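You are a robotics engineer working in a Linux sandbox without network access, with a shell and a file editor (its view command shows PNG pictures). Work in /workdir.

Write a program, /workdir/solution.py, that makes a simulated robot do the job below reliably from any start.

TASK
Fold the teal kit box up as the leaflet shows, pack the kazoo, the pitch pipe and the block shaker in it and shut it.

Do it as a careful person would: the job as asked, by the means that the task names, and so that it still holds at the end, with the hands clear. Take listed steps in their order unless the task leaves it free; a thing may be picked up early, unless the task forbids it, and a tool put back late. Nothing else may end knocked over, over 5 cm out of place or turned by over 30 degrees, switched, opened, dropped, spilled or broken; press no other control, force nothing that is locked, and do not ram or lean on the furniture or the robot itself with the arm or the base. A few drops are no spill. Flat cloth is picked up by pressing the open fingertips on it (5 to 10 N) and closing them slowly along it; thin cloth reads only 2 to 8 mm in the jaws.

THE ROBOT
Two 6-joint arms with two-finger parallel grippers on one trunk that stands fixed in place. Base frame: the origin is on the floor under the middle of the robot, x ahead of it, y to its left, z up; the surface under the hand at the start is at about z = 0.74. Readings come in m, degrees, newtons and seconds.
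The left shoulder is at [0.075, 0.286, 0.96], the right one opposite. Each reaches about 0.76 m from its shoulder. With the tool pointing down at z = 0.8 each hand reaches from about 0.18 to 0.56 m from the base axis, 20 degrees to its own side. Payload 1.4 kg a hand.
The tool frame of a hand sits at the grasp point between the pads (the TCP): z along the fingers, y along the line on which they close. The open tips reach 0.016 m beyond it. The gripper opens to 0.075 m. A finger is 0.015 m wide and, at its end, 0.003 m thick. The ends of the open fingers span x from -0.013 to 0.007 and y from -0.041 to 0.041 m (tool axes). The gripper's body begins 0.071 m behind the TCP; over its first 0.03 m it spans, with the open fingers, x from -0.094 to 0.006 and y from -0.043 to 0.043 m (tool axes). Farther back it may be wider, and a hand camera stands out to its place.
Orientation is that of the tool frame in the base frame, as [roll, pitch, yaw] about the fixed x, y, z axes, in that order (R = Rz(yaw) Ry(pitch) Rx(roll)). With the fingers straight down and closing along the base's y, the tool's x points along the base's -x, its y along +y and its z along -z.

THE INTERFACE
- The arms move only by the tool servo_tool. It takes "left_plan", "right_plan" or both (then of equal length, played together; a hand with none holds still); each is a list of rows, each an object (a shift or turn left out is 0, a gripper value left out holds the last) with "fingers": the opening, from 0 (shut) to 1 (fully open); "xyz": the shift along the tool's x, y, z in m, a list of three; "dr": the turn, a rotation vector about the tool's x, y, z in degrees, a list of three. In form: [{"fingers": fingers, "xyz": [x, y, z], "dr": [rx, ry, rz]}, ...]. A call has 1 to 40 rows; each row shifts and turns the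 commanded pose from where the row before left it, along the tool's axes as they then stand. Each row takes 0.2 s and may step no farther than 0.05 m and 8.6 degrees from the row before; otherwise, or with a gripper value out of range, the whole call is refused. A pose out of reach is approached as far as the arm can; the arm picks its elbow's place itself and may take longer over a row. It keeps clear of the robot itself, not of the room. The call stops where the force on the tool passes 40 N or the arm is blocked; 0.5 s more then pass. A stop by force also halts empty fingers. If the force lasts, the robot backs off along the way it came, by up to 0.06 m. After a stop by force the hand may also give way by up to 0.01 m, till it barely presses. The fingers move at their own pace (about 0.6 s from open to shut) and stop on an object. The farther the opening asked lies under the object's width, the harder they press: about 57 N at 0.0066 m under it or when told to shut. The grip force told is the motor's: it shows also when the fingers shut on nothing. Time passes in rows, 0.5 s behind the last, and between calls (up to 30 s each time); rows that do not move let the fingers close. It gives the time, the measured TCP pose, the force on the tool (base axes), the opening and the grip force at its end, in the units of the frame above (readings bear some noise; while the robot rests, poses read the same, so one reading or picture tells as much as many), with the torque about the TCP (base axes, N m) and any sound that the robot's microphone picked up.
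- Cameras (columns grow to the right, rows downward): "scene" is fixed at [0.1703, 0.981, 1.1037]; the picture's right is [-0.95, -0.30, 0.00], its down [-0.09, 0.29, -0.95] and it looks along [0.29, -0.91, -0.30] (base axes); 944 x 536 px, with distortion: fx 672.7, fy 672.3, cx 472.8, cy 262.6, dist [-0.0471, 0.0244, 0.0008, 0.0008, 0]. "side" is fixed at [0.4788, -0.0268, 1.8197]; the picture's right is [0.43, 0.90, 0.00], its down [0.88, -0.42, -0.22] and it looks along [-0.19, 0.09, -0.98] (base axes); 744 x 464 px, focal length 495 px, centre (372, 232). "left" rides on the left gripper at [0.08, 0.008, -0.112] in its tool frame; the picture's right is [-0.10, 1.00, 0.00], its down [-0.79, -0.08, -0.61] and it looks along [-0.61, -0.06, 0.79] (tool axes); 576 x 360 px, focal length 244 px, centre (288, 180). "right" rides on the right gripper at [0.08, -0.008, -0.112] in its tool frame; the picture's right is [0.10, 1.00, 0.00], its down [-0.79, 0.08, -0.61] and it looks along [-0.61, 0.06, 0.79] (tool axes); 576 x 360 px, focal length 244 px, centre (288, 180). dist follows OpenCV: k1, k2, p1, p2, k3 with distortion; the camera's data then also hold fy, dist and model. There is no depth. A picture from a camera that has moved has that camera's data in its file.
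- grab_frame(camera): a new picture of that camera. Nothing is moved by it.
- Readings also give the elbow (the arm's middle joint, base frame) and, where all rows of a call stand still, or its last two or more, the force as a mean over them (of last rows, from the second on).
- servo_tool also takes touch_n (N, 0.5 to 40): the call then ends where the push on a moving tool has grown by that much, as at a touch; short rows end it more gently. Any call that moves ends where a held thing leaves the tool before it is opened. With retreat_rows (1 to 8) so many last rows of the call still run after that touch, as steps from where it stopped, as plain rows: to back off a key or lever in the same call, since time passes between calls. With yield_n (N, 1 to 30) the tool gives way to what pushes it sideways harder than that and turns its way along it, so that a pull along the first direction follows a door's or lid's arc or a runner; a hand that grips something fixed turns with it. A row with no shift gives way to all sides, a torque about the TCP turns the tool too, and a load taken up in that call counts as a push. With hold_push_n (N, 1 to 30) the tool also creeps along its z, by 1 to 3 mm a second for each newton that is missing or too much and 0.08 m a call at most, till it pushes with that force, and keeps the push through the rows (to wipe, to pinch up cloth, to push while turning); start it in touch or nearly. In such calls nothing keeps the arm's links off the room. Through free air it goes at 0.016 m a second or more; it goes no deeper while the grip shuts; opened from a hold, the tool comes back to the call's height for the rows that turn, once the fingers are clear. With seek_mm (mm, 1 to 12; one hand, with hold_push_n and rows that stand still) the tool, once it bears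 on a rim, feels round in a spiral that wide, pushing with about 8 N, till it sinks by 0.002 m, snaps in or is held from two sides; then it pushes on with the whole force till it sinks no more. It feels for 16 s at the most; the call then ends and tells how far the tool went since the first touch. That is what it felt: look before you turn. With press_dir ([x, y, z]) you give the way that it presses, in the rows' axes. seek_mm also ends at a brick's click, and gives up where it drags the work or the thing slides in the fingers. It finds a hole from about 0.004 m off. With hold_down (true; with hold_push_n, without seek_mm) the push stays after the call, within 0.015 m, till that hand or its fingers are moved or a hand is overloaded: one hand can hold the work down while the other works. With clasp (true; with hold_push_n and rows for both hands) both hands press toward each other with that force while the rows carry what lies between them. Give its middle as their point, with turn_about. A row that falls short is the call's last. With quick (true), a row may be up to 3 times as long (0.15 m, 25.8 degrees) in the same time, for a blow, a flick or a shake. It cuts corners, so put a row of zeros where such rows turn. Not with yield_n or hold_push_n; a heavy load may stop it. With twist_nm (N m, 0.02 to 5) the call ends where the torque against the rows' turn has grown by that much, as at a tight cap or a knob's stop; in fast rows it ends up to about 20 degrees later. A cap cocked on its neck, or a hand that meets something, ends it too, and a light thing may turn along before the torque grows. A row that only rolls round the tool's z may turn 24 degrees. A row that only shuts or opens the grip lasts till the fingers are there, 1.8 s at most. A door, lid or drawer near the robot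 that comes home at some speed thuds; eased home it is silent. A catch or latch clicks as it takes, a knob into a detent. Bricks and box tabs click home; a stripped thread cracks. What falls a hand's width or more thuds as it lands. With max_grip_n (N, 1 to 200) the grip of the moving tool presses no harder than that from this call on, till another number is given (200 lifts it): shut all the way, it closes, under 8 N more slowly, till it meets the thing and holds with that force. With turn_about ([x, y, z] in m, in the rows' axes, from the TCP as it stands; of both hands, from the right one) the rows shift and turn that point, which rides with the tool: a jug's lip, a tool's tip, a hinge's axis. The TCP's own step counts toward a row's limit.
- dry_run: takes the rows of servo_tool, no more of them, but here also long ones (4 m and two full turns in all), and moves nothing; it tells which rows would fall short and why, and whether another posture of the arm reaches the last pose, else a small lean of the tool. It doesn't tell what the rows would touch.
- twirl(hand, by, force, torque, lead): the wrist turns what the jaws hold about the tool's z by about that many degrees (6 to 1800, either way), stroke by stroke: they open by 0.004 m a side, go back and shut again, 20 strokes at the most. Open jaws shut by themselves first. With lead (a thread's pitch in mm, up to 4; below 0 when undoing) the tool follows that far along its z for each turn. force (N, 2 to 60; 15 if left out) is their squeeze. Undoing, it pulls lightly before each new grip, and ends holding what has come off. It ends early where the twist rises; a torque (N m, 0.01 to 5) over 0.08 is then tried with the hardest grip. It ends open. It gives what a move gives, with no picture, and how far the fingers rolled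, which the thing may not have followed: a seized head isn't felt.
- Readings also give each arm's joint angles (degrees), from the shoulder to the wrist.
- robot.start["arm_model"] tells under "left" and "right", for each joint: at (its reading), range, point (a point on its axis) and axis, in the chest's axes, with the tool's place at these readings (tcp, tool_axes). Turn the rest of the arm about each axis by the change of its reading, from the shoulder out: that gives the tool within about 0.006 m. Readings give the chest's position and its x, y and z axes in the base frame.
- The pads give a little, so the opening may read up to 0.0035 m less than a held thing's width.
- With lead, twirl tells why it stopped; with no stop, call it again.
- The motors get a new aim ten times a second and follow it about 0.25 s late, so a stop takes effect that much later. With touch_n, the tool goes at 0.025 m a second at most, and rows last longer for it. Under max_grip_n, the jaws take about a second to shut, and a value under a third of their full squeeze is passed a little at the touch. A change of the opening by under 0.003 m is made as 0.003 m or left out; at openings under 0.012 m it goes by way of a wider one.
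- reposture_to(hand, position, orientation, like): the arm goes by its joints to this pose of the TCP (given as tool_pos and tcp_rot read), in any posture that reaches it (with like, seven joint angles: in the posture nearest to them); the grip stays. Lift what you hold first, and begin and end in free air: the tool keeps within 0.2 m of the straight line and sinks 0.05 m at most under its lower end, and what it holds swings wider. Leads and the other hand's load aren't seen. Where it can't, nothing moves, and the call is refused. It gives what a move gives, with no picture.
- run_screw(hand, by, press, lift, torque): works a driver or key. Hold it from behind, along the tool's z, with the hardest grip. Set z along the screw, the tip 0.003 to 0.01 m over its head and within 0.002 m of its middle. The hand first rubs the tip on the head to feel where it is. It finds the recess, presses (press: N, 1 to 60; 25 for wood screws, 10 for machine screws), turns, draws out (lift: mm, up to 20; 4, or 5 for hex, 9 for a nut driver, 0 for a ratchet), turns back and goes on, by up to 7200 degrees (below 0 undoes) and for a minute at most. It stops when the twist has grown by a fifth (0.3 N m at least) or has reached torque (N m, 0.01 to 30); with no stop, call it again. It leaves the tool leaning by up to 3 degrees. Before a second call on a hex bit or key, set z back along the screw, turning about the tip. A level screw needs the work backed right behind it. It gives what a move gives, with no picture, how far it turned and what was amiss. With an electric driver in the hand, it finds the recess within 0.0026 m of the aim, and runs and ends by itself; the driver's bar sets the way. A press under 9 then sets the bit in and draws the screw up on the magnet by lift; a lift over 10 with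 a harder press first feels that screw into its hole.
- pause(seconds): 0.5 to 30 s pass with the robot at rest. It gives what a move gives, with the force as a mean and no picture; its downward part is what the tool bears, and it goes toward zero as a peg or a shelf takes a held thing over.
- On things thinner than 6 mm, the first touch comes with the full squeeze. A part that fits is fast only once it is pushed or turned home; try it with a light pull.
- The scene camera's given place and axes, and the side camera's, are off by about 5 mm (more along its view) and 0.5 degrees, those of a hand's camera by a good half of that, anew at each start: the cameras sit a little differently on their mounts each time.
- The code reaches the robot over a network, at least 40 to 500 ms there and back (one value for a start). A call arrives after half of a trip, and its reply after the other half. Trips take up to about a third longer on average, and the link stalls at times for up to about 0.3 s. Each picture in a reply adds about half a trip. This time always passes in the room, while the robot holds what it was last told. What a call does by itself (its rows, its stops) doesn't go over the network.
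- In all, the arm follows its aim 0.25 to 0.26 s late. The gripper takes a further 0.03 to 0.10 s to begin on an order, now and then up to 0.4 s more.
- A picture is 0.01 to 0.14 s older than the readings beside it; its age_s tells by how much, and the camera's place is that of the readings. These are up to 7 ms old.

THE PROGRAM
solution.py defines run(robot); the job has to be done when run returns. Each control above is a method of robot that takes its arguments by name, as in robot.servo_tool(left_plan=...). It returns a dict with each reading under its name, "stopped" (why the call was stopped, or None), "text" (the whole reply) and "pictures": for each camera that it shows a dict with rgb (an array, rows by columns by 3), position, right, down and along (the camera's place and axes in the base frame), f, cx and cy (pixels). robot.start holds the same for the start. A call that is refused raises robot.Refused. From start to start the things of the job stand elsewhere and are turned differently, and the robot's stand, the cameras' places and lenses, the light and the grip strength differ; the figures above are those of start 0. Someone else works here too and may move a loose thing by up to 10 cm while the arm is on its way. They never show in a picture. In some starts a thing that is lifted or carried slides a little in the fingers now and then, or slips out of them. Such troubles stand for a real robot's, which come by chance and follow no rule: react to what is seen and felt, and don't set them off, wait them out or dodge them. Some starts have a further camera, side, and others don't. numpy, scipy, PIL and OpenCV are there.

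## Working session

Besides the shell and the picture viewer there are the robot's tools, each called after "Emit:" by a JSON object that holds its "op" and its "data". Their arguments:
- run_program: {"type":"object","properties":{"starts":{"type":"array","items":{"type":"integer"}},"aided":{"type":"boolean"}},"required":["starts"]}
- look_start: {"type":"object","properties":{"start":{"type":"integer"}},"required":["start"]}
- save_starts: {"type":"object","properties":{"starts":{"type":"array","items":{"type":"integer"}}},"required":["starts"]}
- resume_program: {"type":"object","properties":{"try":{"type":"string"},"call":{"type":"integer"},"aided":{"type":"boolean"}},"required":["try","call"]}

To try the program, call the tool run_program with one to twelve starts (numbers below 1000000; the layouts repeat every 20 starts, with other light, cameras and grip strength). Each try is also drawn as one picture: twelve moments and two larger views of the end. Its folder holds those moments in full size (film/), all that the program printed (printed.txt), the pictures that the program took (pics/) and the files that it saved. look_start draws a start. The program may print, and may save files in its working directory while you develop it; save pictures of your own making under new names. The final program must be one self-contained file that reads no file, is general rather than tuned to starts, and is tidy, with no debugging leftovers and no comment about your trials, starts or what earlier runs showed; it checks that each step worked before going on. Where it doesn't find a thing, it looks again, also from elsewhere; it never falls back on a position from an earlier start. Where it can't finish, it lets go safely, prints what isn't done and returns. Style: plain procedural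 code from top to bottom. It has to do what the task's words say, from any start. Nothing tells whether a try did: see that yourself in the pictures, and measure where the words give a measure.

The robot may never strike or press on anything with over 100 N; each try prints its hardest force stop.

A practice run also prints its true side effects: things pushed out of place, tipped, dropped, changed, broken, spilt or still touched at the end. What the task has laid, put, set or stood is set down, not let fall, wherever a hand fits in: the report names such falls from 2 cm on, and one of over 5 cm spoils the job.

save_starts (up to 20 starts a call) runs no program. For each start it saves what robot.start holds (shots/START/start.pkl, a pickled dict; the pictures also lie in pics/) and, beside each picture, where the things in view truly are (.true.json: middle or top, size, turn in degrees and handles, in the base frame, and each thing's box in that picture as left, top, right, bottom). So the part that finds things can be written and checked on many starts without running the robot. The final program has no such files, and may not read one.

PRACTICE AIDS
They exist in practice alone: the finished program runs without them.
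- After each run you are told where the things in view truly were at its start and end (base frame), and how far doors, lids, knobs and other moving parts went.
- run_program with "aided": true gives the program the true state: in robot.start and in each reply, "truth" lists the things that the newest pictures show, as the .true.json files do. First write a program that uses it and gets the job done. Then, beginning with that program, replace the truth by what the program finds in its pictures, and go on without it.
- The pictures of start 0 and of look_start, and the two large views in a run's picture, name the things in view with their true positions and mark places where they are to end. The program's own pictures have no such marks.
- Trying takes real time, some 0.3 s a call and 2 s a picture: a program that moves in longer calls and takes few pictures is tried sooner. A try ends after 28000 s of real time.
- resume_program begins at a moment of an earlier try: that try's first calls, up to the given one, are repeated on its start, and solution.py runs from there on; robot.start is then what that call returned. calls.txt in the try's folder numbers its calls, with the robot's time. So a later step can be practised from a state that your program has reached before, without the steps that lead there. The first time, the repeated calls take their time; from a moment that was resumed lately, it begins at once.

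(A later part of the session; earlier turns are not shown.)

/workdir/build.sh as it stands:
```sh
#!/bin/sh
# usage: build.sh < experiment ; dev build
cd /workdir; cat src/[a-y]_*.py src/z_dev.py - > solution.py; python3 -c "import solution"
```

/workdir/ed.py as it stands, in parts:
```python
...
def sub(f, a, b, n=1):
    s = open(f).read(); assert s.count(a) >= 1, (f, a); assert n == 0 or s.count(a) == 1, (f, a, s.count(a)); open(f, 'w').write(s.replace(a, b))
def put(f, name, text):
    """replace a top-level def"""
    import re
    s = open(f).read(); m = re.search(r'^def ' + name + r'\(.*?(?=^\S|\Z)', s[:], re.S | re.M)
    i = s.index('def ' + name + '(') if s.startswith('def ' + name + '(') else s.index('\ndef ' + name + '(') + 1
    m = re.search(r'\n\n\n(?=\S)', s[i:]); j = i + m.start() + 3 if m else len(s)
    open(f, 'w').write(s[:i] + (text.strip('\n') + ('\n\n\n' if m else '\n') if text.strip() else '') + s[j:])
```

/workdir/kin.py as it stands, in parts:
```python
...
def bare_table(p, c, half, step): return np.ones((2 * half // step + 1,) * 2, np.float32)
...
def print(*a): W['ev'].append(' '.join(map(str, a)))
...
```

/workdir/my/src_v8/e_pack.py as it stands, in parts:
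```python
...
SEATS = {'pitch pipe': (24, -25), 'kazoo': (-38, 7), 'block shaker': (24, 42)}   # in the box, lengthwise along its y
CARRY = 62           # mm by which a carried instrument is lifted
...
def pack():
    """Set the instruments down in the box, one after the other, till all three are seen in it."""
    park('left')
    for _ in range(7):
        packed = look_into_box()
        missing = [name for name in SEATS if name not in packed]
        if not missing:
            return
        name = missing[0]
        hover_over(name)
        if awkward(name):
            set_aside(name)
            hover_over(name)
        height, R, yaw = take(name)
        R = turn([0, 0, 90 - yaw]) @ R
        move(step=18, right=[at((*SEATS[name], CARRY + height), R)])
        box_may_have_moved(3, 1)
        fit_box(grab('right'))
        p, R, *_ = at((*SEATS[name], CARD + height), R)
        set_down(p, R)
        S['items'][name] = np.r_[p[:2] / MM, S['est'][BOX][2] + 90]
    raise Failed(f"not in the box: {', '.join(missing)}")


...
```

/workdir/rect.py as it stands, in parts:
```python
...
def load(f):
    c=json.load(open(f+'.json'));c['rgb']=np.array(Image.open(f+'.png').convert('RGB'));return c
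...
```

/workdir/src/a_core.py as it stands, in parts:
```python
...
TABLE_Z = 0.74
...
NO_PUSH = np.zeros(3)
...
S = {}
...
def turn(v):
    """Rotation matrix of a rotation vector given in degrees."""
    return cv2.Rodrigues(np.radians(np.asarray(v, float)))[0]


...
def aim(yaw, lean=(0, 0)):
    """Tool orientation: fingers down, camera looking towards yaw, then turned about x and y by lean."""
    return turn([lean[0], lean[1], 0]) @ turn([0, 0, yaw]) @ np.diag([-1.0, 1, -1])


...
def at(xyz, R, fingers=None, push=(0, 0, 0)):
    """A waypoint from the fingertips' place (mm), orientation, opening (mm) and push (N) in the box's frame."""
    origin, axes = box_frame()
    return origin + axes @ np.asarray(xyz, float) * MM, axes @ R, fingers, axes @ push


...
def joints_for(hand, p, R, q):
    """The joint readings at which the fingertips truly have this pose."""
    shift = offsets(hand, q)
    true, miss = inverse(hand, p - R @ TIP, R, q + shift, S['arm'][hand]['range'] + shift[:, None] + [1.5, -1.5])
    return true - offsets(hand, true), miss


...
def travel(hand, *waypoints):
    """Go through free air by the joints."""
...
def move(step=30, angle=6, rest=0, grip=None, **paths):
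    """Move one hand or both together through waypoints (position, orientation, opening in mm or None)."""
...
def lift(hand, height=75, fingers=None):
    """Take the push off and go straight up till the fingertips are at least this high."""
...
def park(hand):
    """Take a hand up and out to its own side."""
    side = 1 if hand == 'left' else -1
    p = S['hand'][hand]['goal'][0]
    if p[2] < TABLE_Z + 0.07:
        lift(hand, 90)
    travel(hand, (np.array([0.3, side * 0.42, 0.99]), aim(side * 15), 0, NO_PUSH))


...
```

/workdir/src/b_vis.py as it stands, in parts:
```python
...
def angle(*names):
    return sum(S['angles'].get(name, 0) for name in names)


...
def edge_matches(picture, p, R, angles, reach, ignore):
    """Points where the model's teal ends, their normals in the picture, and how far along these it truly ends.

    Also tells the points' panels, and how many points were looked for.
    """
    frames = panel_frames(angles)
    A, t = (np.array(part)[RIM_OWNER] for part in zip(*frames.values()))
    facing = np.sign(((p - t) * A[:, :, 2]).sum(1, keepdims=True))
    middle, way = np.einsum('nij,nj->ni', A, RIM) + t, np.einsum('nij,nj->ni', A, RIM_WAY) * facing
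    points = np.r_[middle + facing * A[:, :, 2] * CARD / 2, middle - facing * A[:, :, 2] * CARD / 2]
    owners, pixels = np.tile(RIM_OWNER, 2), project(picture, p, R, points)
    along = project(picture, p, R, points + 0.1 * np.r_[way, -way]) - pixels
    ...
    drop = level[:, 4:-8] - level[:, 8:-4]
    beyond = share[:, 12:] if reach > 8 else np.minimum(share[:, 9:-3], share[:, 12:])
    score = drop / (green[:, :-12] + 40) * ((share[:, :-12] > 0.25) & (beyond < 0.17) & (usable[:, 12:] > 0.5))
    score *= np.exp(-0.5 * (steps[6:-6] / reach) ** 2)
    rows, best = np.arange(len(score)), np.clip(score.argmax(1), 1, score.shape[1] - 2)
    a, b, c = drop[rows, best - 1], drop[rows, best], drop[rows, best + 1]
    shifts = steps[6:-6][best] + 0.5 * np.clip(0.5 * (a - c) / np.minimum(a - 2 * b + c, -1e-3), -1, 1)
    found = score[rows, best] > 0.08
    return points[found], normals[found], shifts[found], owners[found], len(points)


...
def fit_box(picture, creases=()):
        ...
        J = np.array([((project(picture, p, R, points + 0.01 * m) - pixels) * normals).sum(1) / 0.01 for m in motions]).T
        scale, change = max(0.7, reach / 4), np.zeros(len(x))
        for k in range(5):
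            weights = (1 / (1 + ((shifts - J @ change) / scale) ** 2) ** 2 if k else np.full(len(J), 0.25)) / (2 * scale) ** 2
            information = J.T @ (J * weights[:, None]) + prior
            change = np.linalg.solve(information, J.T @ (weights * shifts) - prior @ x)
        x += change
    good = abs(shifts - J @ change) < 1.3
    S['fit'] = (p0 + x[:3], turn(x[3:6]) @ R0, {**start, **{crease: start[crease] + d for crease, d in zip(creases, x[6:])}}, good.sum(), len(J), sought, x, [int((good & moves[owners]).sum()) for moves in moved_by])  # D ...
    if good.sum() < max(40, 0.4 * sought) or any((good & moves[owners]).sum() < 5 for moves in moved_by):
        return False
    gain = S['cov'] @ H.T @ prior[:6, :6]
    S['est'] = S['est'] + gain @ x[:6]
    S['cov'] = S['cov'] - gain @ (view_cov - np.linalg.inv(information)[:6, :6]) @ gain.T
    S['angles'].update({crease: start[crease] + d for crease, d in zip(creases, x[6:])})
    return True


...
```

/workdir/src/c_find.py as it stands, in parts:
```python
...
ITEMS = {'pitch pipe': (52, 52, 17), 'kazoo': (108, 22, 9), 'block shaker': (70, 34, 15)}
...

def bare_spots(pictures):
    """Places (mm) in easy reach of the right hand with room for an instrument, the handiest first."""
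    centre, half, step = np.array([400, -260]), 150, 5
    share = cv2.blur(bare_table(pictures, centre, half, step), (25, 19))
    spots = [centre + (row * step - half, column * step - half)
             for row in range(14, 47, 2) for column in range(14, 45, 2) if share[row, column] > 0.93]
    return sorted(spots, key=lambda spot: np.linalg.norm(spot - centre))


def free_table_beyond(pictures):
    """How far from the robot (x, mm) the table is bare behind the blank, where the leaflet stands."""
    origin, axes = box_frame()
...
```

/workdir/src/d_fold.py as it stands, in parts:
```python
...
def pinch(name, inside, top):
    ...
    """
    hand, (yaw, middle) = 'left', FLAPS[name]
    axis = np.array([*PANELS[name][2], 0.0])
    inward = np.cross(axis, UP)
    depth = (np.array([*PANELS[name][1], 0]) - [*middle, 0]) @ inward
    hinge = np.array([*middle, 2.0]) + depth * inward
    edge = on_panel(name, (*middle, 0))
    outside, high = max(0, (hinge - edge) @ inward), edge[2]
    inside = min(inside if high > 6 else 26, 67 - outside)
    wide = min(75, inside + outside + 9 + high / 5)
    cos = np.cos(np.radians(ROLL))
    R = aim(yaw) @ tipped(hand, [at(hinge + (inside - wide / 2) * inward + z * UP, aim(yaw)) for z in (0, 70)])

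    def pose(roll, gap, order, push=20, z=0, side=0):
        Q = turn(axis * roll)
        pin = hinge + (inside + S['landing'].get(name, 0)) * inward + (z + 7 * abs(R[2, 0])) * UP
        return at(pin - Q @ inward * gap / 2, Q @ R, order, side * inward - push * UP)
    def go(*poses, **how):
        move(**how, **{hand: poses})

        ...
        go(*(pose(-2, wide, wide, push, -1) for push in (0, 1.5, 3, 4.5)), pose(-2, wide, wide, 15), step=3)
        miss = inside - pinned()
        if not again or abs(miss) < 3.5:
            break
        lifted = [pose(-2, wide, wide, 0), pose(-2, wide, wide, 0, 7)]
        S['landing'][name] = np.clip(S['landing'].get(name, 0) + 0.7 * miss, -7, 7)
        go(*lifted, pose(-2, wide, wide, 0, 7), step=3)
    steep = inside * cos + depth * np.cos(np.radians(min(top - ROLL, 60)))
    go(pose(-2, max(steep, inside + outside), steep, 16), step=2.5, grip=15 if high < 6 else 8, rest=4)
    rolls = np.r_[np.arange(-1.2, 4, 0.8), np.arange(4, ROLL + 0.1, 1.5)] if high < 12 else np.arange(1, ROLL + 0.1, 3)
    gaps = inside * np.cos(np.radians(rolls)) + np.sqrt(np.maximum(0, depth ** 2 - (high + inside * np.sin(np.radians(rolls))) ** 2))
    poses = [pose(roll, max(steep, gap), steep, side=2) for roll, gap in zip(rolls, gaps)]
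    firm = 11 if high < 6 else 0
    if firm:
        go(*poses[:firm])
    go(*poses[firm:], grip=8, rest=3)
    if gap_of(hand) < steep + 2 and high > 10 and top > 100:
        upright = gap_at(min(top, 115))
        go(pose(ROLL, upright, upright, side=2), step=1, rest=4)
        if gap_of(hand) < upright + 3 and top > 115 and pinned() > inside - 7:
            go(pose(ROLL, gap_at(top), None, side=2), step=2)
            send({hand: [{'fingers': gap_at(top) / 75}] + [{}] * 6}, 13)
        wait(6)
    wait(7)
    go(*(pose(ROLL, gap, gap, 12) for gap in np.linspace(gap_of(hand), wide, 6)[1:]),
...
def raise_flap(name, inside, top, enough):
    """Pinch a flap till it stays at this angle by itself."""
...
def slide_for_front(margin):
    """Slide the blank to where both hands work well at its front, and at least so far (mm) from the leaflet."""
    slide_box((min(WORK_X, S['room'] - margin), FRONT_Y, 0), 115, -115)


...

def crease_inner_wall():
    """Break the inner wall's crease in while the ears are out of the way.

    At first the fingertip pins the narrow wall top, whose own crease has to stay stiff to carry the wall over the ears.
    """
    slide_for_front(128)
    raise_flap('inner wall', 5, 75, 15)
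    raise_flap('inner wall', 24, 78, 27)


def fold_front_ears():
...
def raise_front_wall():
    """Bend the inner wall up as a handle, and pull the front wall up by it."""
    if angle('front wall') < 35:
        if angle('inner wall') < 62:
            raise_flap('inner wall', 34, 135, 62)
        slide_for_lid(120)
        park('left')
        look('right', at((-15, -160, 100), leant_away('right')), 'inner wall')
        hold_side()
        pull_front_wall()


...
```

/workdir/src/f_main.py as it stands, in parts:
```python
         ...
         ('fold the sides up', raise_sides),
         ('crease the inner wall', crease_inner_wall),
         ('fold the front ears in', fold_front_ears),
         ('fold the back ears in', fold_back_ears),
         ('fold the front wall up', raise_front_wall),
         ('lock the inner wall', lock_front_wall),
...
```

```bash
cd /workdir && sed -n '/== 7 /,$p' runs/086_start12/log.txt | cut -c1-200 | head -70; cat cases.py | head -60
```

```text
[604 1804s real 2332] == 7 lock_front_wall | nS89 nFE90 FW89 WT81 IW98 nBE84 fS90 fFE90 fBE86 | box [370.  36.   1.]
   resume 7 at 605
  607 fit l ok 175/265 d[-1.  3.  1.]  box [365.  45.   3.] err [-5.  9.  2.]
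  612 fit l ok 129/135 d[ 0. -2. -0.] fW-2/0(n39) box [366.  46.   3.] err [-4. 10.  2.]
     pinch fW i29 g72 F16 A0 | i27 g63 F15 A0 | i32 g62 F19 A18 | i30 g39 F20 A3 bias 0
  621 fit l ok 139/149 d[ 0.  2. -0.] fW2/3(n45) box [366.  45.   3.] err [-4.  9.  1.]
     pinch fW i29 g72 F15 A3 | i26 g61 F14 A5 | i31 g60 F20 A20 | i29 g40 F19 A11 bias 0
  630 fit l ok 137/149 d[ 1. -0. -0.] fW12/11(n45) box [365.  44.   3.] err [-5.  7.  1.]
     pinch fW i34 g75 F18 A11 | i33 g68 F15 A11 | i27 g44 F14 A68 bias 0
  638 fit l ok 134/146 d[ 5. -1. -0.] fW37/38(n44) box [364.  44.   4.] err [-5.  8.  2.]
   TEXT stopped in row 11 (left hand): the held thing left the tool; the commanded pose is now the measured one
     pinch fW i38 g75 F16 A38 | i31 g75 F13 A38 | i29 g57 F14 A39 | i35 g46 F22 A86 bias -2
  651 fit l ok 120/128 d[22. -5.  0.] fW48/49(n44) box [359.  45.   7.] err [-5. 11.  2.]
     pinch fW i34 g75 F14 A49 | i31 g48 F14 A60 | i38 g45 F24 A93 | i36 g36 F24 A108 | i36 g34 F22 A111 | i31 g11 F17 A155 bias -2
  663 fit l BAD 93/100 d[-1.  3. -0.] fW93/93(n0) box [359.  45.   7.] err [-5. 11.  2.]
  663 fit l BAD 93/100 d[-1. -2. -0.] fW93/93(n0) box [355.  40.   6.] err [-9.  6.  1.]
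  665 fit l BAD 133/164 d[-1.  0. -0.] fW93/93(n1) box [359.  45.   7.] err [-5. 11.  2.]
  665 fit l BAD 133/164 d[-1. -5. -0.] fW93/93(n1) box [355.  40.   6.] err [-9.  6.  1.]
  667 fit l ok 137/189 d[1. 3. 1.] fW92/93(n14) box [359.  42.   7.] err [-5.  8.  2.]
  673 fit l ok 164/263 d[-1.  1.  1.]  box [360.  41.   7.] err [-4.  7.  2.]
  692 fit l ok 149/245 d[-3.  1.  0.]  box [366.  43.   3.] err [-6.  6.  1.]
  698 fit l ok 124/134 d[-1. -2. -0.] nW6/0(n45) box [367.  46.   3.] err [-5.  9.  1.]
     pinch nW i25 g72 F12 A0 | i23 g60 F15 A0 | i24 g59 F17 A18 | i23 g39 F14 A5 bias 0
  710 fit l ok 120/128 d[ 2. -0. -0.] nW12/5(n44) box [367.  46.   3.] err [-4.  9.  1.]
     pinch nW i29 g75 F13 A5 | i26 g63 F18 A6 | i27 g44 F15 A5 bias 0
  721 fit l ok 124/130 d[ 1.  0. -0.] nW11/5(n45) box [367.  46.   4.] err [-4.  9.  2.]
     pinch nW i28 g75 F13 A5 | i26 g63 F16 A6 | i17 g43 F15 A21 bias 0
  732 fit l ok 122/128 d[-1.  0. -1.] nW17/21(n45) box [368.  46.   3.] err [-4.  9.  1.]
     pinch nW i29 g75 F13 A21 | i27 g62 F14 A22 | i21 g43 F14 A76 | i7 g36 F14 A66 bias 0
  745 fit l ok 120/130 d[-0.  0. -0.] nW37/40(n44) box [368.  46.   3.] err [-3.  9.  1.]
     pinch nW i32 g75 F13 A40 | i30 g51 F15 A56 | i31 g45 F15 A92 | i24 g29 F16 A110 bias 0
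  761 fit l ok 119/128 d[ 1. -0. -0.] nW63/65(n44) box [367.  46.   3.] err [-4.  9.  1.]
   TEXT stopped in row 7 (left hand): the held thing left the tool; the commanded pose is now the measured one
     pinch nW i33 g67 F13 A65 | i32 g45 F19 A69 | i33 g47 F17 A92 | i30 g32 F16 A113 | i30 g31 F17 A116 bias 0
  776 fit l ok 113/120 d[-3. -1. -0.] nW82/83(n39) box [366.  47.   3.] err [-6.  9.  1.]
     pinch nW i33 g56 F14 A83 | i32 g47 F19 A83 | i33 g46 F16 A94 | i31 g32 F17 A115 | i31 g30 F19 A117 | i27 g10 F14 A156 bias 0
  792 fit l BAD 80/86 d[-1. -1.  0.] nW93/94(n0) box [366.  47.   3.] err [-6.  9.  1.]
  792 fit l BAD 47/168 d[ 7. 11. -0.] nW73/94(n13) box [360. 115.  -3.] err [-12.  77.  -5.]
  795 fit l BAD 115/118 d[ 2. -1.  0.] nW95/94(n0) box [366.  47.   3.] err [-6.  9.  1.]
  795 fit l BAD 96/114 d[12. 49.  0.] nW93/94(n0) box [360.  95.   0.] err [-12.  57.  -2.]
  798 fit l BAD 153/188 d[ 2. -0.  0.] nW95/94(n0) box [366.  47.   3.] err [-6.  9.  1.]
  798 fit l BAD 89/165 d[ 15. -21.  -0.] nW95/94(n0) box [365. -10.   0.] err [ -7. -48.  -2.]
  801 fit l BAD 123/156 d[ 3. -1.  0.] nW94/94(n0) box [366.  47.   3.] err [-6.  9.  1.]
  801 fit l BAD 126/156 d[ 1. -3.  0.] nW94/94(n0) box [385.  50.   6.] err [13. 12.  4.]
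!! Trying to fold the lid's wings and flap up: the box does not look as it should.
[801 2314s real 3247] FAILED | nS89 nFE90 FW89 WT81 IW98 nBE84 fS90 fFE90 fBE86 fW93 nW94 | box [372.  38.   2.] | l [-95.1 287.7  98.9] g75.0 | r [-1.  -3.3 -0.6] g0.0
  811 fit l ok 159/259 d[-1.  1.  1.]  box [367.  46.   3.] err [-5.  7.  1.]
  817 fit l BAD 85/92 d[-0. -2. -0.] nW93/94(n0) box [367.  46.   3.] err [-5.  7.  1.]
  817 fit l BAD 41/154 d[ 7. 20. -0.] nW74/94(n13) box [360. 115.  -3.] err [-12.  76.  -5.]
  820 fit l BAD 118/122 d[ 2. -2.  0.] nW95/94(n1) box [367.  46.   3.] err [-5.  7.  1.]
  820 fit l BAD 120/125 d[12. 45.  0.] nW92/94(n2) box [360.  90.   0.] err [-12.  51.  -2.]
  823 fit l BAD 151/180 d[ 2. -1. -0.] nW92/94(n0) box [367.  46.   3.] err [-5.  7.  1.]
  823 fit l BAD 94/163 d[ 14. -23.  -0.] nW95/94(n0) box [365.  -5.   0.] err [ -7. -44.  -2.]
  826 fit l BAD 123/153 d[ 3. -2.  0.] nW95/94(n0) box [367.  46.   3.] err [-5.  7.  1.]
  826 fit l BAD 123/153 d[ 1. -3.  0.] nW95/94(n0) box [385.  50.   6.] err [13. 11.  4.]
!! Trying to fold the lid's wings and flap up: the box does not look as it should.
[826 2368s real 3316] FAILED | nS89 nFE90 FW89 WT81 IW98 nBE84 fS90 fFE90 fBE86 fW93 nW94 | box [372.  39.   2.] | l [-96.6 287.4  99.5] g74.6 | r [-2.1 -0.  -0.6] g0.0
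  836 fit l ok 148/244 d[-0. -0.  1.]  box [367.  46.   3.] err [-4.  7.  1.]
  851 fit l ok 157/250 d[1. 2. 1.]  box [361.  40.   1.] err [-5.  8.  1.]
  858 fit l BAD 82/89 d[-1. -2.  0.] nW93/94(n0) box [361.  40.   1.] err [-5.  8.  1.]
  858 fit l BAD 42/146 d[13. 20.  0.] nW85/94(n21) box [360. 110.  -3.] err [-6. 78. -3.]
  861 fit l BAD 107/124 d[ 2. -2.  0.] nW95/94(n1) box [361.  40.   1.] err [-5.  8.  1.]
  861 fit l BAD 119/132 d[18. 42.  0.] nW91/94(n2) box [355.  80.  -3.] err [-11.  48.  -3.]
  864 fit l BAD 157/186 d[ 1. -1.  0.] nW95/94(n1) box [361.  40.   1.] err [-5.  8.  1.]
  864 fit l BAD 90/161 d[  7. -27.  -0.] nW92/94(n0) box [360. -15.   0.] err [ -6. -47.   0.]
  867 fit l BAD 122/151 d[ 3. -2. -0.] nW94/94(n0) box [361.  40.   1.] err [-5.  7.  1.]
  867 fit l BAD 122/151 d[10. -1. -0.] nW94/94(n0) box [360.  40.   0.] err [-6.  7.  0.]
!! Trying to fold the lid's wings and flap up: the box does not look as it should.
[867 2457s real 3419] FAILED | nS89 nFE90 FW89 WT81 IW98 nBE84 fS90 fFE90 fBE86 fW93 nW94 | box [366.  33.   0.] | l [-96.9 285.4  99.6] g75.0 | r [ 0.2  0.4 -0.5] g0.0
  877 fit l ok 154/258 d[-0.  0.  1.]  box [362.  40.   1.] err [-4.  7.  1.]
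import pickle, glob, numpy as np
exec(''.join(open(f).read() for f in sorted(glob.glob('/workdir/src/[a-y]*.py'))))
from PIL import Image
np.set_printoptions(precision=2, suppress=True, linewidth=200)
def revive(p):
    p = dict(p); p['rgb'] = cv2.imdecode(p.pop('png'), 1); hand = p['hand']
    q = prepared(p); q['hand'] = hand
    if hand: q['usable'] = beside_gripper(q, q['gap']); q['teal'] = q['teal'] * q['usable']
    return q
def load(f):
    c = pickle.load(open(f, 'rb')); S.update(c['S'])
    if 'picture' in c: c['picture'] = revive(c['picture'])
    if 'pictures' in c: c['pictures'] = [revive(p) for p in c['pictures']]
    return c
def overlay(c, p, R, ang, s=1.0, col=(255, 0, 0)):
    im = cv2.resize(c['rgb'], None, fx=s, fy=s, interpolation=cv2.INTER_CUBIC)
    for n, (A, t) in panel_frames(ang).items():
        o = np.array(PANELS[n][3]) @ A[:, :2].T + t + np.sign((p - t) @ A[:, 2]) * CARD / 2 * A[:, 2]
        cv2.polylines(im, [np.clip(((project(c, p, R, o) + .5) * s - .5) * 8, -1e5, 1e5).astype(np.int32)], True, col, 1, cv2.LINE_AA, 3)
    return im
def sheet(ims, cols=3, out='/workdir/my/m.png'):
    ims = list(ims) + [ims[0] * 0] * (-len(ims) % cols)
    Image.fromarray(np.vstack([np.hstack(ims[i:i + cols]) for i in range(0, len(ims), cols)])).save(out)
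```

```bash
cd /workdir && head -30 runs/086_start0/log.txt | cut -c1-170; python3 - <<'E'
import pickle,glob,numpy as np
for f in sorted(glob.glob('runs/08[356]_*/st_0.pkl')):
    s,d=pickle.load(open(f,'rb')); b=np.array(s['bare spots'])
    print(f[5:-9],len(b), b.min(0) if len(b) else '', b.max(0) if len(b) else '', {k[:3]:None if v is None else v.round().tolist() for k,v in s['items'].items()})
print([ (k,np.round(v['centre'],2).tolist(),np.round(v['size'],2).tolist()) for k,v in pickle.load(open('runs/086_start0/st_0.pkl','rb'))[1]['truth'].items() if 'size' in v and 'now' not in v])
E
cat kin.py | head -70
```

```text
  7 fit l ok 226/240 d[-17.  17.  -7.]  box [469. 154.  -1.] err [19. -6.  2.]
  9 fit l ok 124/151 d[ 4. -1. -1.]  box [466. 156.  -2.] err [16. -4.  1.]
  11 fit l ok 148/177 d[-1.  0.  1.]  box [468. 157.  -2.] err [18. -3.  1.]
  room 608 None
  14 fit r ok 268/277 d[20. -2. -2.]  box [463. 157.  -3.] err [13. -3. -0.]
  16 fit r ok 209/245 d[-6.  1.  1.]  box [467. 158.  -3.] err [17. -2.  0.]
  18 fit r ok 306/319 d[-1.  2.  0.]  box [467. 158.  -3.] err [17. -2.  0.]
  22 spot pitch n2 [288. -85.   0.] true [270. -79. 146.   9.   0.]
  22 spot kazoo n2 [ 492. -280.   81.] true [ 480. -272.   83.   13.    0.]
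  22 spot block n2 [507. -94. 126.] true [498. -82. 129.  15.   0.]
[22 49s real 49] == 0 get_bearings |  | box [450. 160.  -3.]
   resume 0 at 22
  27 spot pitch n1 [285. -76.   0.] true [270. -79. 146.   9.   0.]
!! Trying to make room for the folding: there is no room to set the block shaker aside.
[42 80s real 85] FAILED |  | box [450. 160.  -3.] | l [-185.2  254.   249.9] g0.0 | r [ -50.3 -376.6   91.9] g65.0
!! Trying to make room for the folding: there is no room to set the block shaker aside.
[51 90s real 96] FAILED |  | box [450. 160.  -3.] | l [-183.4  252.1  249.9] g0.0 | r [-139. -585.  253.] g0.0
!! Trying to make room for the folding: there is no room to set the block shaker aside.
[60 97s real 104] FAILED |  | box [450. 160.  -3.] | l [-183.1  251.5  250. ] g0.0 | r [-138.1 -586.5  253.7] g0.0
!! Trying to make room for the folding: there is no room to set the block shaker aside.
[69 104s real 111] FAILED |  | box [450. 160.  -3.] | l [-182.6  252.   250.2] g0.0 | r [-138.1 -586.4  253.7] g0.0
!! Not done: make room for the folding; fold the sides up; crease the inner wall; fold the front ears in; fold the back ears in; fold the front wall up; lock the inner wa
085_start12 132 [ 370 -340] [ 480 -190] {'pit': [378.0, -82.0, 0.0], 'kaz': [306.0, -217.0, 135.0], 'blo': [471.0, -52.0, 54.0]}
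085_start13 148 [ 320 -340] [ 480 -190] {'pit': [552.0, -217.0, 0.0], 'kaz': [321.0, -208.0, 90.0], 'blo': [414.0, -355.0, 72.0]}
085_start16 31 [ 320 -340] [ 480 -270] {'pit': [204.0, -142.0, 0.0], 'kaz': [300.0, -256.0, 27.0], 'blo': [429.0, -211.0, 18.0]}
085_start3 191 [ 320 -340] [ 480 -190] {'pit': [576.0, -151.0, 0.0], 'kaz': [219.0, -202.0, 36.0], 'blo': [348.0, -193.0, 36.0]}
085_start8 210 [ 320 -340] [ 480 -190] {'pit': [441.0, -118.0, 0.0], 'kaz': [321.0, -61.0, 144.0], 'blo': [576.0, -121.0, 0.0]}
086_start0 52 [ 370 -330] [ 480 -190] {'pit': [288.0, -85.0, 0.0], 'kaz': [492.0, -280.0, 81.0], 'blo': [507.0, -94.0, 126.0]}
086_start12 133 [ 360 -330] [ 480 -190] {'pit': [378.0, -82.0, 0.0], 'kaz': [306.0, -217.0, 135.0], 'blo': [471.0, -55.0, 72.0]}
086_start16 35 [ 320 -340] [ 480 -270] {'pit': [204.0, -142.0, 0.0], 'kaz': [297.0, -256.0, 27.0], 'blo': [429.0, -211.0, 18.0]}
086_start3 187 [ 320 -340] [ 480 -200] {'pit': [576.0, -151.0, 0.0], 'kaz': [219.0, -202.0, 36.0], 'blo': [348.0, -193.0, 36.0]}
086_start8 210 [ 320 -340] [ 480 -190] {'pit': [441.0, -118.0, 0.0], 'kaz': [321.0, -61.0, 144.0], 'blo': [576.0, -121.0, 0.0]}
# kinematic dry run of the whole job on the 20 layouts with perfect sensing
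import pickle, sys, glob, json, traceback, numpy as np
exec(''.join(open(f).read() for f in sorted(glob.glob('/workdir/src/[a-y]*.py'))))
def things(k):
    T = {}
    for f in glob.glob(f'/workdir/shots/{k}/pics/*.true.json'):
        d = json.load(open(f))
        for t in (d if isinstance(d, list) else d['things']): T[t['name']] = t
    return T
W = {}
class Kin:
    class Refused(Exception): pass
    def __init__(s, k): s.start = pickle.load(open(f'/workdir/shots/{k}/start.pkl', 'rb')); s.r = dict(s.start, stopped=None, text='', time=0); s.calls = 0
    def dry_run(s, **k): W['dry'] = W.get('dry', 0) + 1; return {'text': ''}
    def pause(s, seconds): s.r['time'] += seconds; s.calls += 1; return s.r
    def servo_tool(s, max_grip_n=None, **plans):
        s.calls += 1; r = dict(s.r)
        for key, rows in plans.items():
            h = key[:-5]; p = np.array(r[h + '_tool_pos']); R = Rotation.from_euler('xyz', r[h + '_tcp_rot'], degrees=True).as_matrix()
            for row in rows:
                if np.linalg.norm(row.get('xyz', 0)) > 0.05 or np.linalg.norm(row.get('dr', 0)) > 8.6: raise s.Refused(str(row))
                p = p + R @ row.get('xyz', [0, 0, 0]); R = R @ turn(row.get('dr', [0, 0, 0]))
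                if 'fingers' in row: r[h + '_finger_gap'] = row['fingers'] * 0.075
            r[h + '_tool_pos'] = p; r[h + '_tcp_rot'] = Rotation.from_matrix(R).as_euler('xyz', degrees=True); r[h + '_joint angles'] = np.insert(S['hand'][h]['q'], 2, 0)
            W['minr'] = min(W.get('minr', 9), p[0])
        r['time'] += 0.2 * len(rows) + 0.9; s.r = r; return r
FRICTION_LAG = FRICTION_LAG * 0; STIFFNESS = STIFFNESS * 100
def grab(hand): return None
def learn_mount(p): return True
def prepared(p, h=None): return p
def find_box(p): return True
def fit_box(p, creases=()):
    S['est'][BOX] = W['box']; S['angles'].update({c: W['a'].get(c, 0) for c in creases}); return True
def free_table_beyond(p):
    o, A = box_frame(); return (o / MM + RIM @ A.T)[:, 0].max() + W['gap']
def bare_table(p, c, half, step): return np.ones((2 * half // step + 1,) * 2, np.float32)
def spot_item(name, p, centre, half, step):
    v = S['items'].get(name); v = W['items'][name] if v is None else v
    return v if np.abs(v[:2] - centre).max() < half else None
def after(name, fn):
    f = globals()[name]
    def g(*a): r = f(*a); fn(*a); return r
    globals()[name] = g
def bump(c): W['a'][c] = {0: 30, 30: 76 if c != 'lid flap' else 65}.get(W['a'].get(c, 0), 92)
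after('pinch', lambda n, *a: bump(n))
after('sweep_ear', lambda n, p: W['a'].update({n: 92 if W['a'].get(n) else 80}))
after('slide_once', lambda g, s: (W.update(box=g.copy()), W['ev'].append(f'slide{g[:2].round()}')))
after('roll_inner_wall', lambda: S.update(clicks=2))
after('tuck_flap_in', lambda: W['a'].update({'back wall': 88, 'lid': 92}))
after('set_aside', lambda n: W['ev'].append(f"aside {n[:4]}{S['items'][n].round()}"))
after('hover_over', lambda n: W.update(w=ITEMS[n][1]))
def close_on(hand, n):
    if n == 25: W['a']['back wall'] = 40
    g = W['w'] if n == 18 else 2.5; send({hand: [{'fingers': g / 75}]}); return g
_tipped = tipped
def tipped(h, w):
    Q = _tipped(h, w); a = turn_of(Q)[1]
    if abs(a) > 1: W['ev'].append(f'tip{a:.0f}')
    return Q
def print(*a): W['ev'].append(' '.join(map(str, a)))
import builtins
for k in map(int, sys.argv[2:] or range(20)):
    T = things(k); b = T['teal kit box']; W.clear()
    W.update(box=np.array([b['centre'][0] * 1000, b['centre'][1] * 1000, b['yaw']]), a={}, ev=[], gap=float(sys.argv[1]),
             items={n: np.array([T[n]['centre'][0] * 1000, T[n]['centre'][1] * 1000, T[n]['yaw'] % 180]) if n in T else np.array([400, -330., 0]) for n in ITEMS})
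    r = Kin(k); _b = begin
    def begin(robot, _b=_b): _b(robot); S['est'][BOX] = W['box']
    try: run(r)
    except Exception: builtins.print(traceback.format_exc()[-700:])
    begin = _bTraceback (most recent call last):
  File "<stdin>", line 5, in <module>
KeyError: 'centre'
```

```bash
cd /workdir && cat ed.py && python3 - <<'E'
exec(open('/workdir/ed.py').read())
sub(F,"inside = min(inside if high > 6 else 26, 67 - outside)","flat = high < 9\n    inside = min(inside, 26 if flat else 67 - outside)")
sub(F,"grip=15 if high < 6 else 8","grip=15 if flat else 8")
sub(F,"""    firm = 11 if high < 6 else 0
    if firm:
        go(*poses[:firm])
    go(*poses[firm:], grip=8, rest=3)
""","""    if flat and inside > 15:
        go(*poses[:11])
        go(*poses[11:], grip=8, rest=3)
    else:
        go(*poses, rest=3)
""")
put(F,'crease_inner_wall','''def crease_inner_wall():
    """Bend the inner wall up, as a handle for the front wall.

    At first the fingertip pins the narrow wall top, whose own crease has to stay stiff to carry the wall over the ears.
    """
    for stroke, enough in (((6, 90), 10), ((34, 135), 60)):
        if angle('inner wall') < enough:
            slide_for_front(135)
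            raise_flap('inner wall', *stroke, enough)
''')
sub(F,'''    """Bend the inner wall up as a handle, and pull the front wall up by it."""
    if angle('front wall') < 35:
        if angle('inner wall') < 62:
            raise_flap('inner wall', 34, 135, 62)
''','''    if angle('front wall') < 35:
''')
sub(M,"""         ('crease the inner wall', crease_inner_wall),
""","")
sub(M,"""         ('fold the front wall up',""","""         ('crease the inner wall', crease_inner_wall),
         ('fold the front wall up',""")
# fit criterion
sub(B,"Also tells the points' panels, and how many points were looked for.","Also tells the panels of these points, and of all that were looked for.")
sub(B,"owners[found], len(points)","owners[found], owners")
sub(B,"len(J), sought, x,","len(J), len(sought), x,")
sub(B,"if good.sum() < max(40, 0.4 * sought) or any((good & moves[owners]).sum() < 5 for moves in moved_by):","if good.sum() < max(40, 0.4 * len(sought)) or any(moves[owners[good]].sum() < 0.3 * moves[sought].sum() - 3 for moves in moved_by):")
# bare spots
put(C,'bare_spots','''def bare_spots(pictures):
    """Places (mm) in easy reach of the right hand that have nothing near but instruments, the handiest first."""
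    centre, half, step = np.array([410, -290]), 180, 5
    places = centre - half + step * np.moveaxis(np.indices((2 * half // step + 1,) * 2), 0, -1)
    bare = bare_table(pictures, centre, half, step)
    for name, place in S['items'].items():
        if place is not None:
            bare[np.linalg.norm(places - place[:2], axis=2) < ITEMS[name][0] / 2 + 25] = 1
    roomy = (cv2.blur(bare, (23, 25)) > 0.93) & (abs(places - centre) <= [80, 100]).all(2)
    return sorted(places[roomy], key=lambda spot: np.linalg.norm(spot - [370, -210]))
''')
sub(P,"""        R = turn([0, 0, 90 - yaw]) @ R
        move(step=18, right=[at((*SEATS[name], CARRY + height), R)])
""","""        half_turned, R = (turn([0, 0, share * (90 - yaw)]) @ R for share in (0.5, 1))
        over = at((*SEATS[name], CARRY + height), R)
        move(step=18, right=[((S['hand']['right']['goal'][0] + over[0]) / 2, half_turned, None, NO_PUSH), over])
""")
E
grep -n "cannot reach" -B6 runs/086_start3/log.txt | cut -c1-200 | head -30; python3 kin.py 40 0 9 16 3
```

```text
A, B, C, F, P, M, Z = ['/workdir/src/' + x for x in ('a_core.py', 'b_vis.py', 'c_find.py', 'd_fold.py', 'e_pack.py', 'f_main.py', 'z_dev.py')]
def sub(f, a, b, n=1):
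    s = open(f).read(); assert s.count(a) >= 1, (f, a); assert n == 0 or s.count(a) == 1, (f, a, s.count(a)); open(f, 'w').write(s.replace(a, b))
def put(f, name, text):
    """replace a top-level def"""
    import re
    s = open(f).read(); m = re.search(r'^def ' + name + r'\(.*?(?=^\S|\Z)', s[:], re.S | re.M)
    i = s.index('def ' + name + '(') if s.startswith('def ' + name + '(') else s.index('\ndef ' + name + '(') + 1
    m = re.search(r'\n\n\n(?=\S)', s[i:]); j = i + m.start() + 3 if m else len(s)
    open(f, 'w').write(s[:i] + (text.strip('\n') + ('\n\n\n' if m else '\n') if text.strip() else '') + s[j:])
56-  276 fit r ok 106/182 d[12.  7.  0.] nFE0/-0(n19) fFE1/0(n18) box [356.  94.  -1.] err [16. -6. -1.]
57-!! Trying to fold the front ears in: an ear does not stay in.
58-[276 756s real 1074] FAILED | nS78 IW6 WT31 fS79 | box [340. 100.   0.] | l [  0.3 121.6   0.5] g0.0 | r [ 20.9 -99.5 110.1] g75.1
59-  285 fit l ok 162/215 d[-2.  2. -1.]  box [358.  92.  -1.] err [18. -8. -1.]
60-  308 fit r BAD 45/205 d[ 6. -0. -0.] nFE-5/0(n1) fFE112/1(n0) box [358.  92.  -1.] err [ 31. -10.   3.]
61-  308 fit r ok 104/187 d[-34.   1.   0.] nFE-2/0(n15) fFE1/1(n15) box [343.  97.  -5.] err [16. -5. -1.]
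62:!! Trying to fold the front ears in: the right hand cannot reach [0.217, -0.013, 0.803].
--
71-  406 fit r BAD 49/179 d[ 2. -2.  0.] nFE-4/-1(n0) fFE42/0(n1) box [345.  93.  -4.] err [30. -6.  3.]
72-  406 fit r BAD 23/227 d[ 4. -0.  0.] nFE116/-1(n1) fFE-4/0(n0) box [315. 110. -15.] err [ 0. 11. -8.]
73-  408 fit r BAD 66/256 d[ 3.  0. -0.] nFE-3/-1(n1) fFE110/0(n1) box [345.  93.  -4.] err [30. -6.  3.]
74-  408 fit r ok 151/223 d[-7. -4.  0.] nFE-3/-1(n18) fFE-1/0(n19) box [333.  93.  -8.] err [18. -6. -1.]
75-!! Trying to fold the front ears in: an ear does not stay in.
76-[408 1117s real 1522] FAILED | nS78 IW6 nFE-1 WT31 fS79 | box [315.  99.  -7.] | l [ -3.6 119.3   0.6] g0.0 | r [  11.6 -123.9  158.8] g75.1
77:!! The left hand is not clear: the left hand cannot reach [0.3, 0.42, 0.99].
78-  417 fit l ok 174/213 d[ 2.  4. -2.]  box [332.  92.  -7.] err [17. -7. -0.]
79-   TEXT right hand out of reach, approached as far as the arm can: row 5 (row 5: the arm would meet the robot's body; short by 0.009 m and 0.0 degrees)
80-!! Trying to fold the front ears in: a move was cut short (out of reach).
81-[429 1153s real 1553] FAILED | nS78 IW6 nFE-1 WT31 fS79 | box [315.  99.  -7.] | l [ -0.5 121.4   0.6] g0.0 | r [-115.9 -120.5   29.6] g0.0
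82:!! The left hand is not clear: the left hand cannot reach [0.3, 0.42, 0.99].
0 417 1437s x>0.251 dry60 aside pitc[ 370. -210.   16.]; aside bloc[ 365. -305.    9.]; slide[365. 100.]; slide[360.  40.]; tip10; OK
9 408 1421s x>0.246 dry50 slide[365. 100.]; slide[360.  40.]; tip10; aside kazo[ 370. -210.    6.]; OK
16 455 1544s x>0.203 dry125 slide[322. 100.]; slide[346. 100.]; slide[339. 100.]; slide[354.  40.]; slide[334.  40.]; slide[360.  40.]; tip10; aside pitc[ 385. -295.    4.]; aside kazo[ 330. -210.   17.]; OK
3 443 1523s x>0.213 dry106 slide[324. 100.]; slide[348. 100.]; slide[341. 100.]; slide[356.  40.]; slide[336.  40.]; slide[360.  40.]; tip10; aside kazo[ 405. -250.   12.]; OK
```

```bash
cd /workdir && python3 - <<'E'
exec(open('/workdir/ed.py').read())
sub(A,"""    p = S['hand'][hand]['goal'][0]
    if p[2] < TABLE_Z + 0.07:
        lift(hand, 90)
    travel(hand, (np.array([0.3, side * 0.42, 0.99]), aim(side * 15), 0, NO_PUSH))""","""    if S['hand'][hand]['goal'][0][2] < TABLE_Z + 0.07:
        lift(hand, 90)
    travel(hand, (np.array([0.32, side * 0.42, 0.98]), aim(side * 15, (0, -10)), 0, NO_PUSH))""")
E
python3 - <<'E'
import pickle,glob,numpy as np
exec(open('/workdir/cases.py').read())
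s,d=pickle.load(open('/workdir/runs/086_start3/st_2.pkl','rb')); S.update(s)
for p,R in (([0.3,0.42,0.99],aim(15)),([0.32,0.42,0.98],aim(15,(0,-10)))): print(joints_for('left',np.array(p),R,S['hand']['left']['q']))
print(S['arm']['left']['range'].T)
E
echo 'def exp(robot): go(robot)' | ./build.sh
```

```text
(array([-25.74,   9.4 ,  88.79,  86.46,  89.78,  -9.99]), np.float64(0.003497456819515154))
(array([-26.75,   4.22,  96.02,  76.1 ,  85.42, -10.67]), np.float64(5.760869066871649e-07))
[[-148.  -88.    2.  -88.    2. -118.]
 [ 173.  118.  175.   88.  178.  118.]]
```

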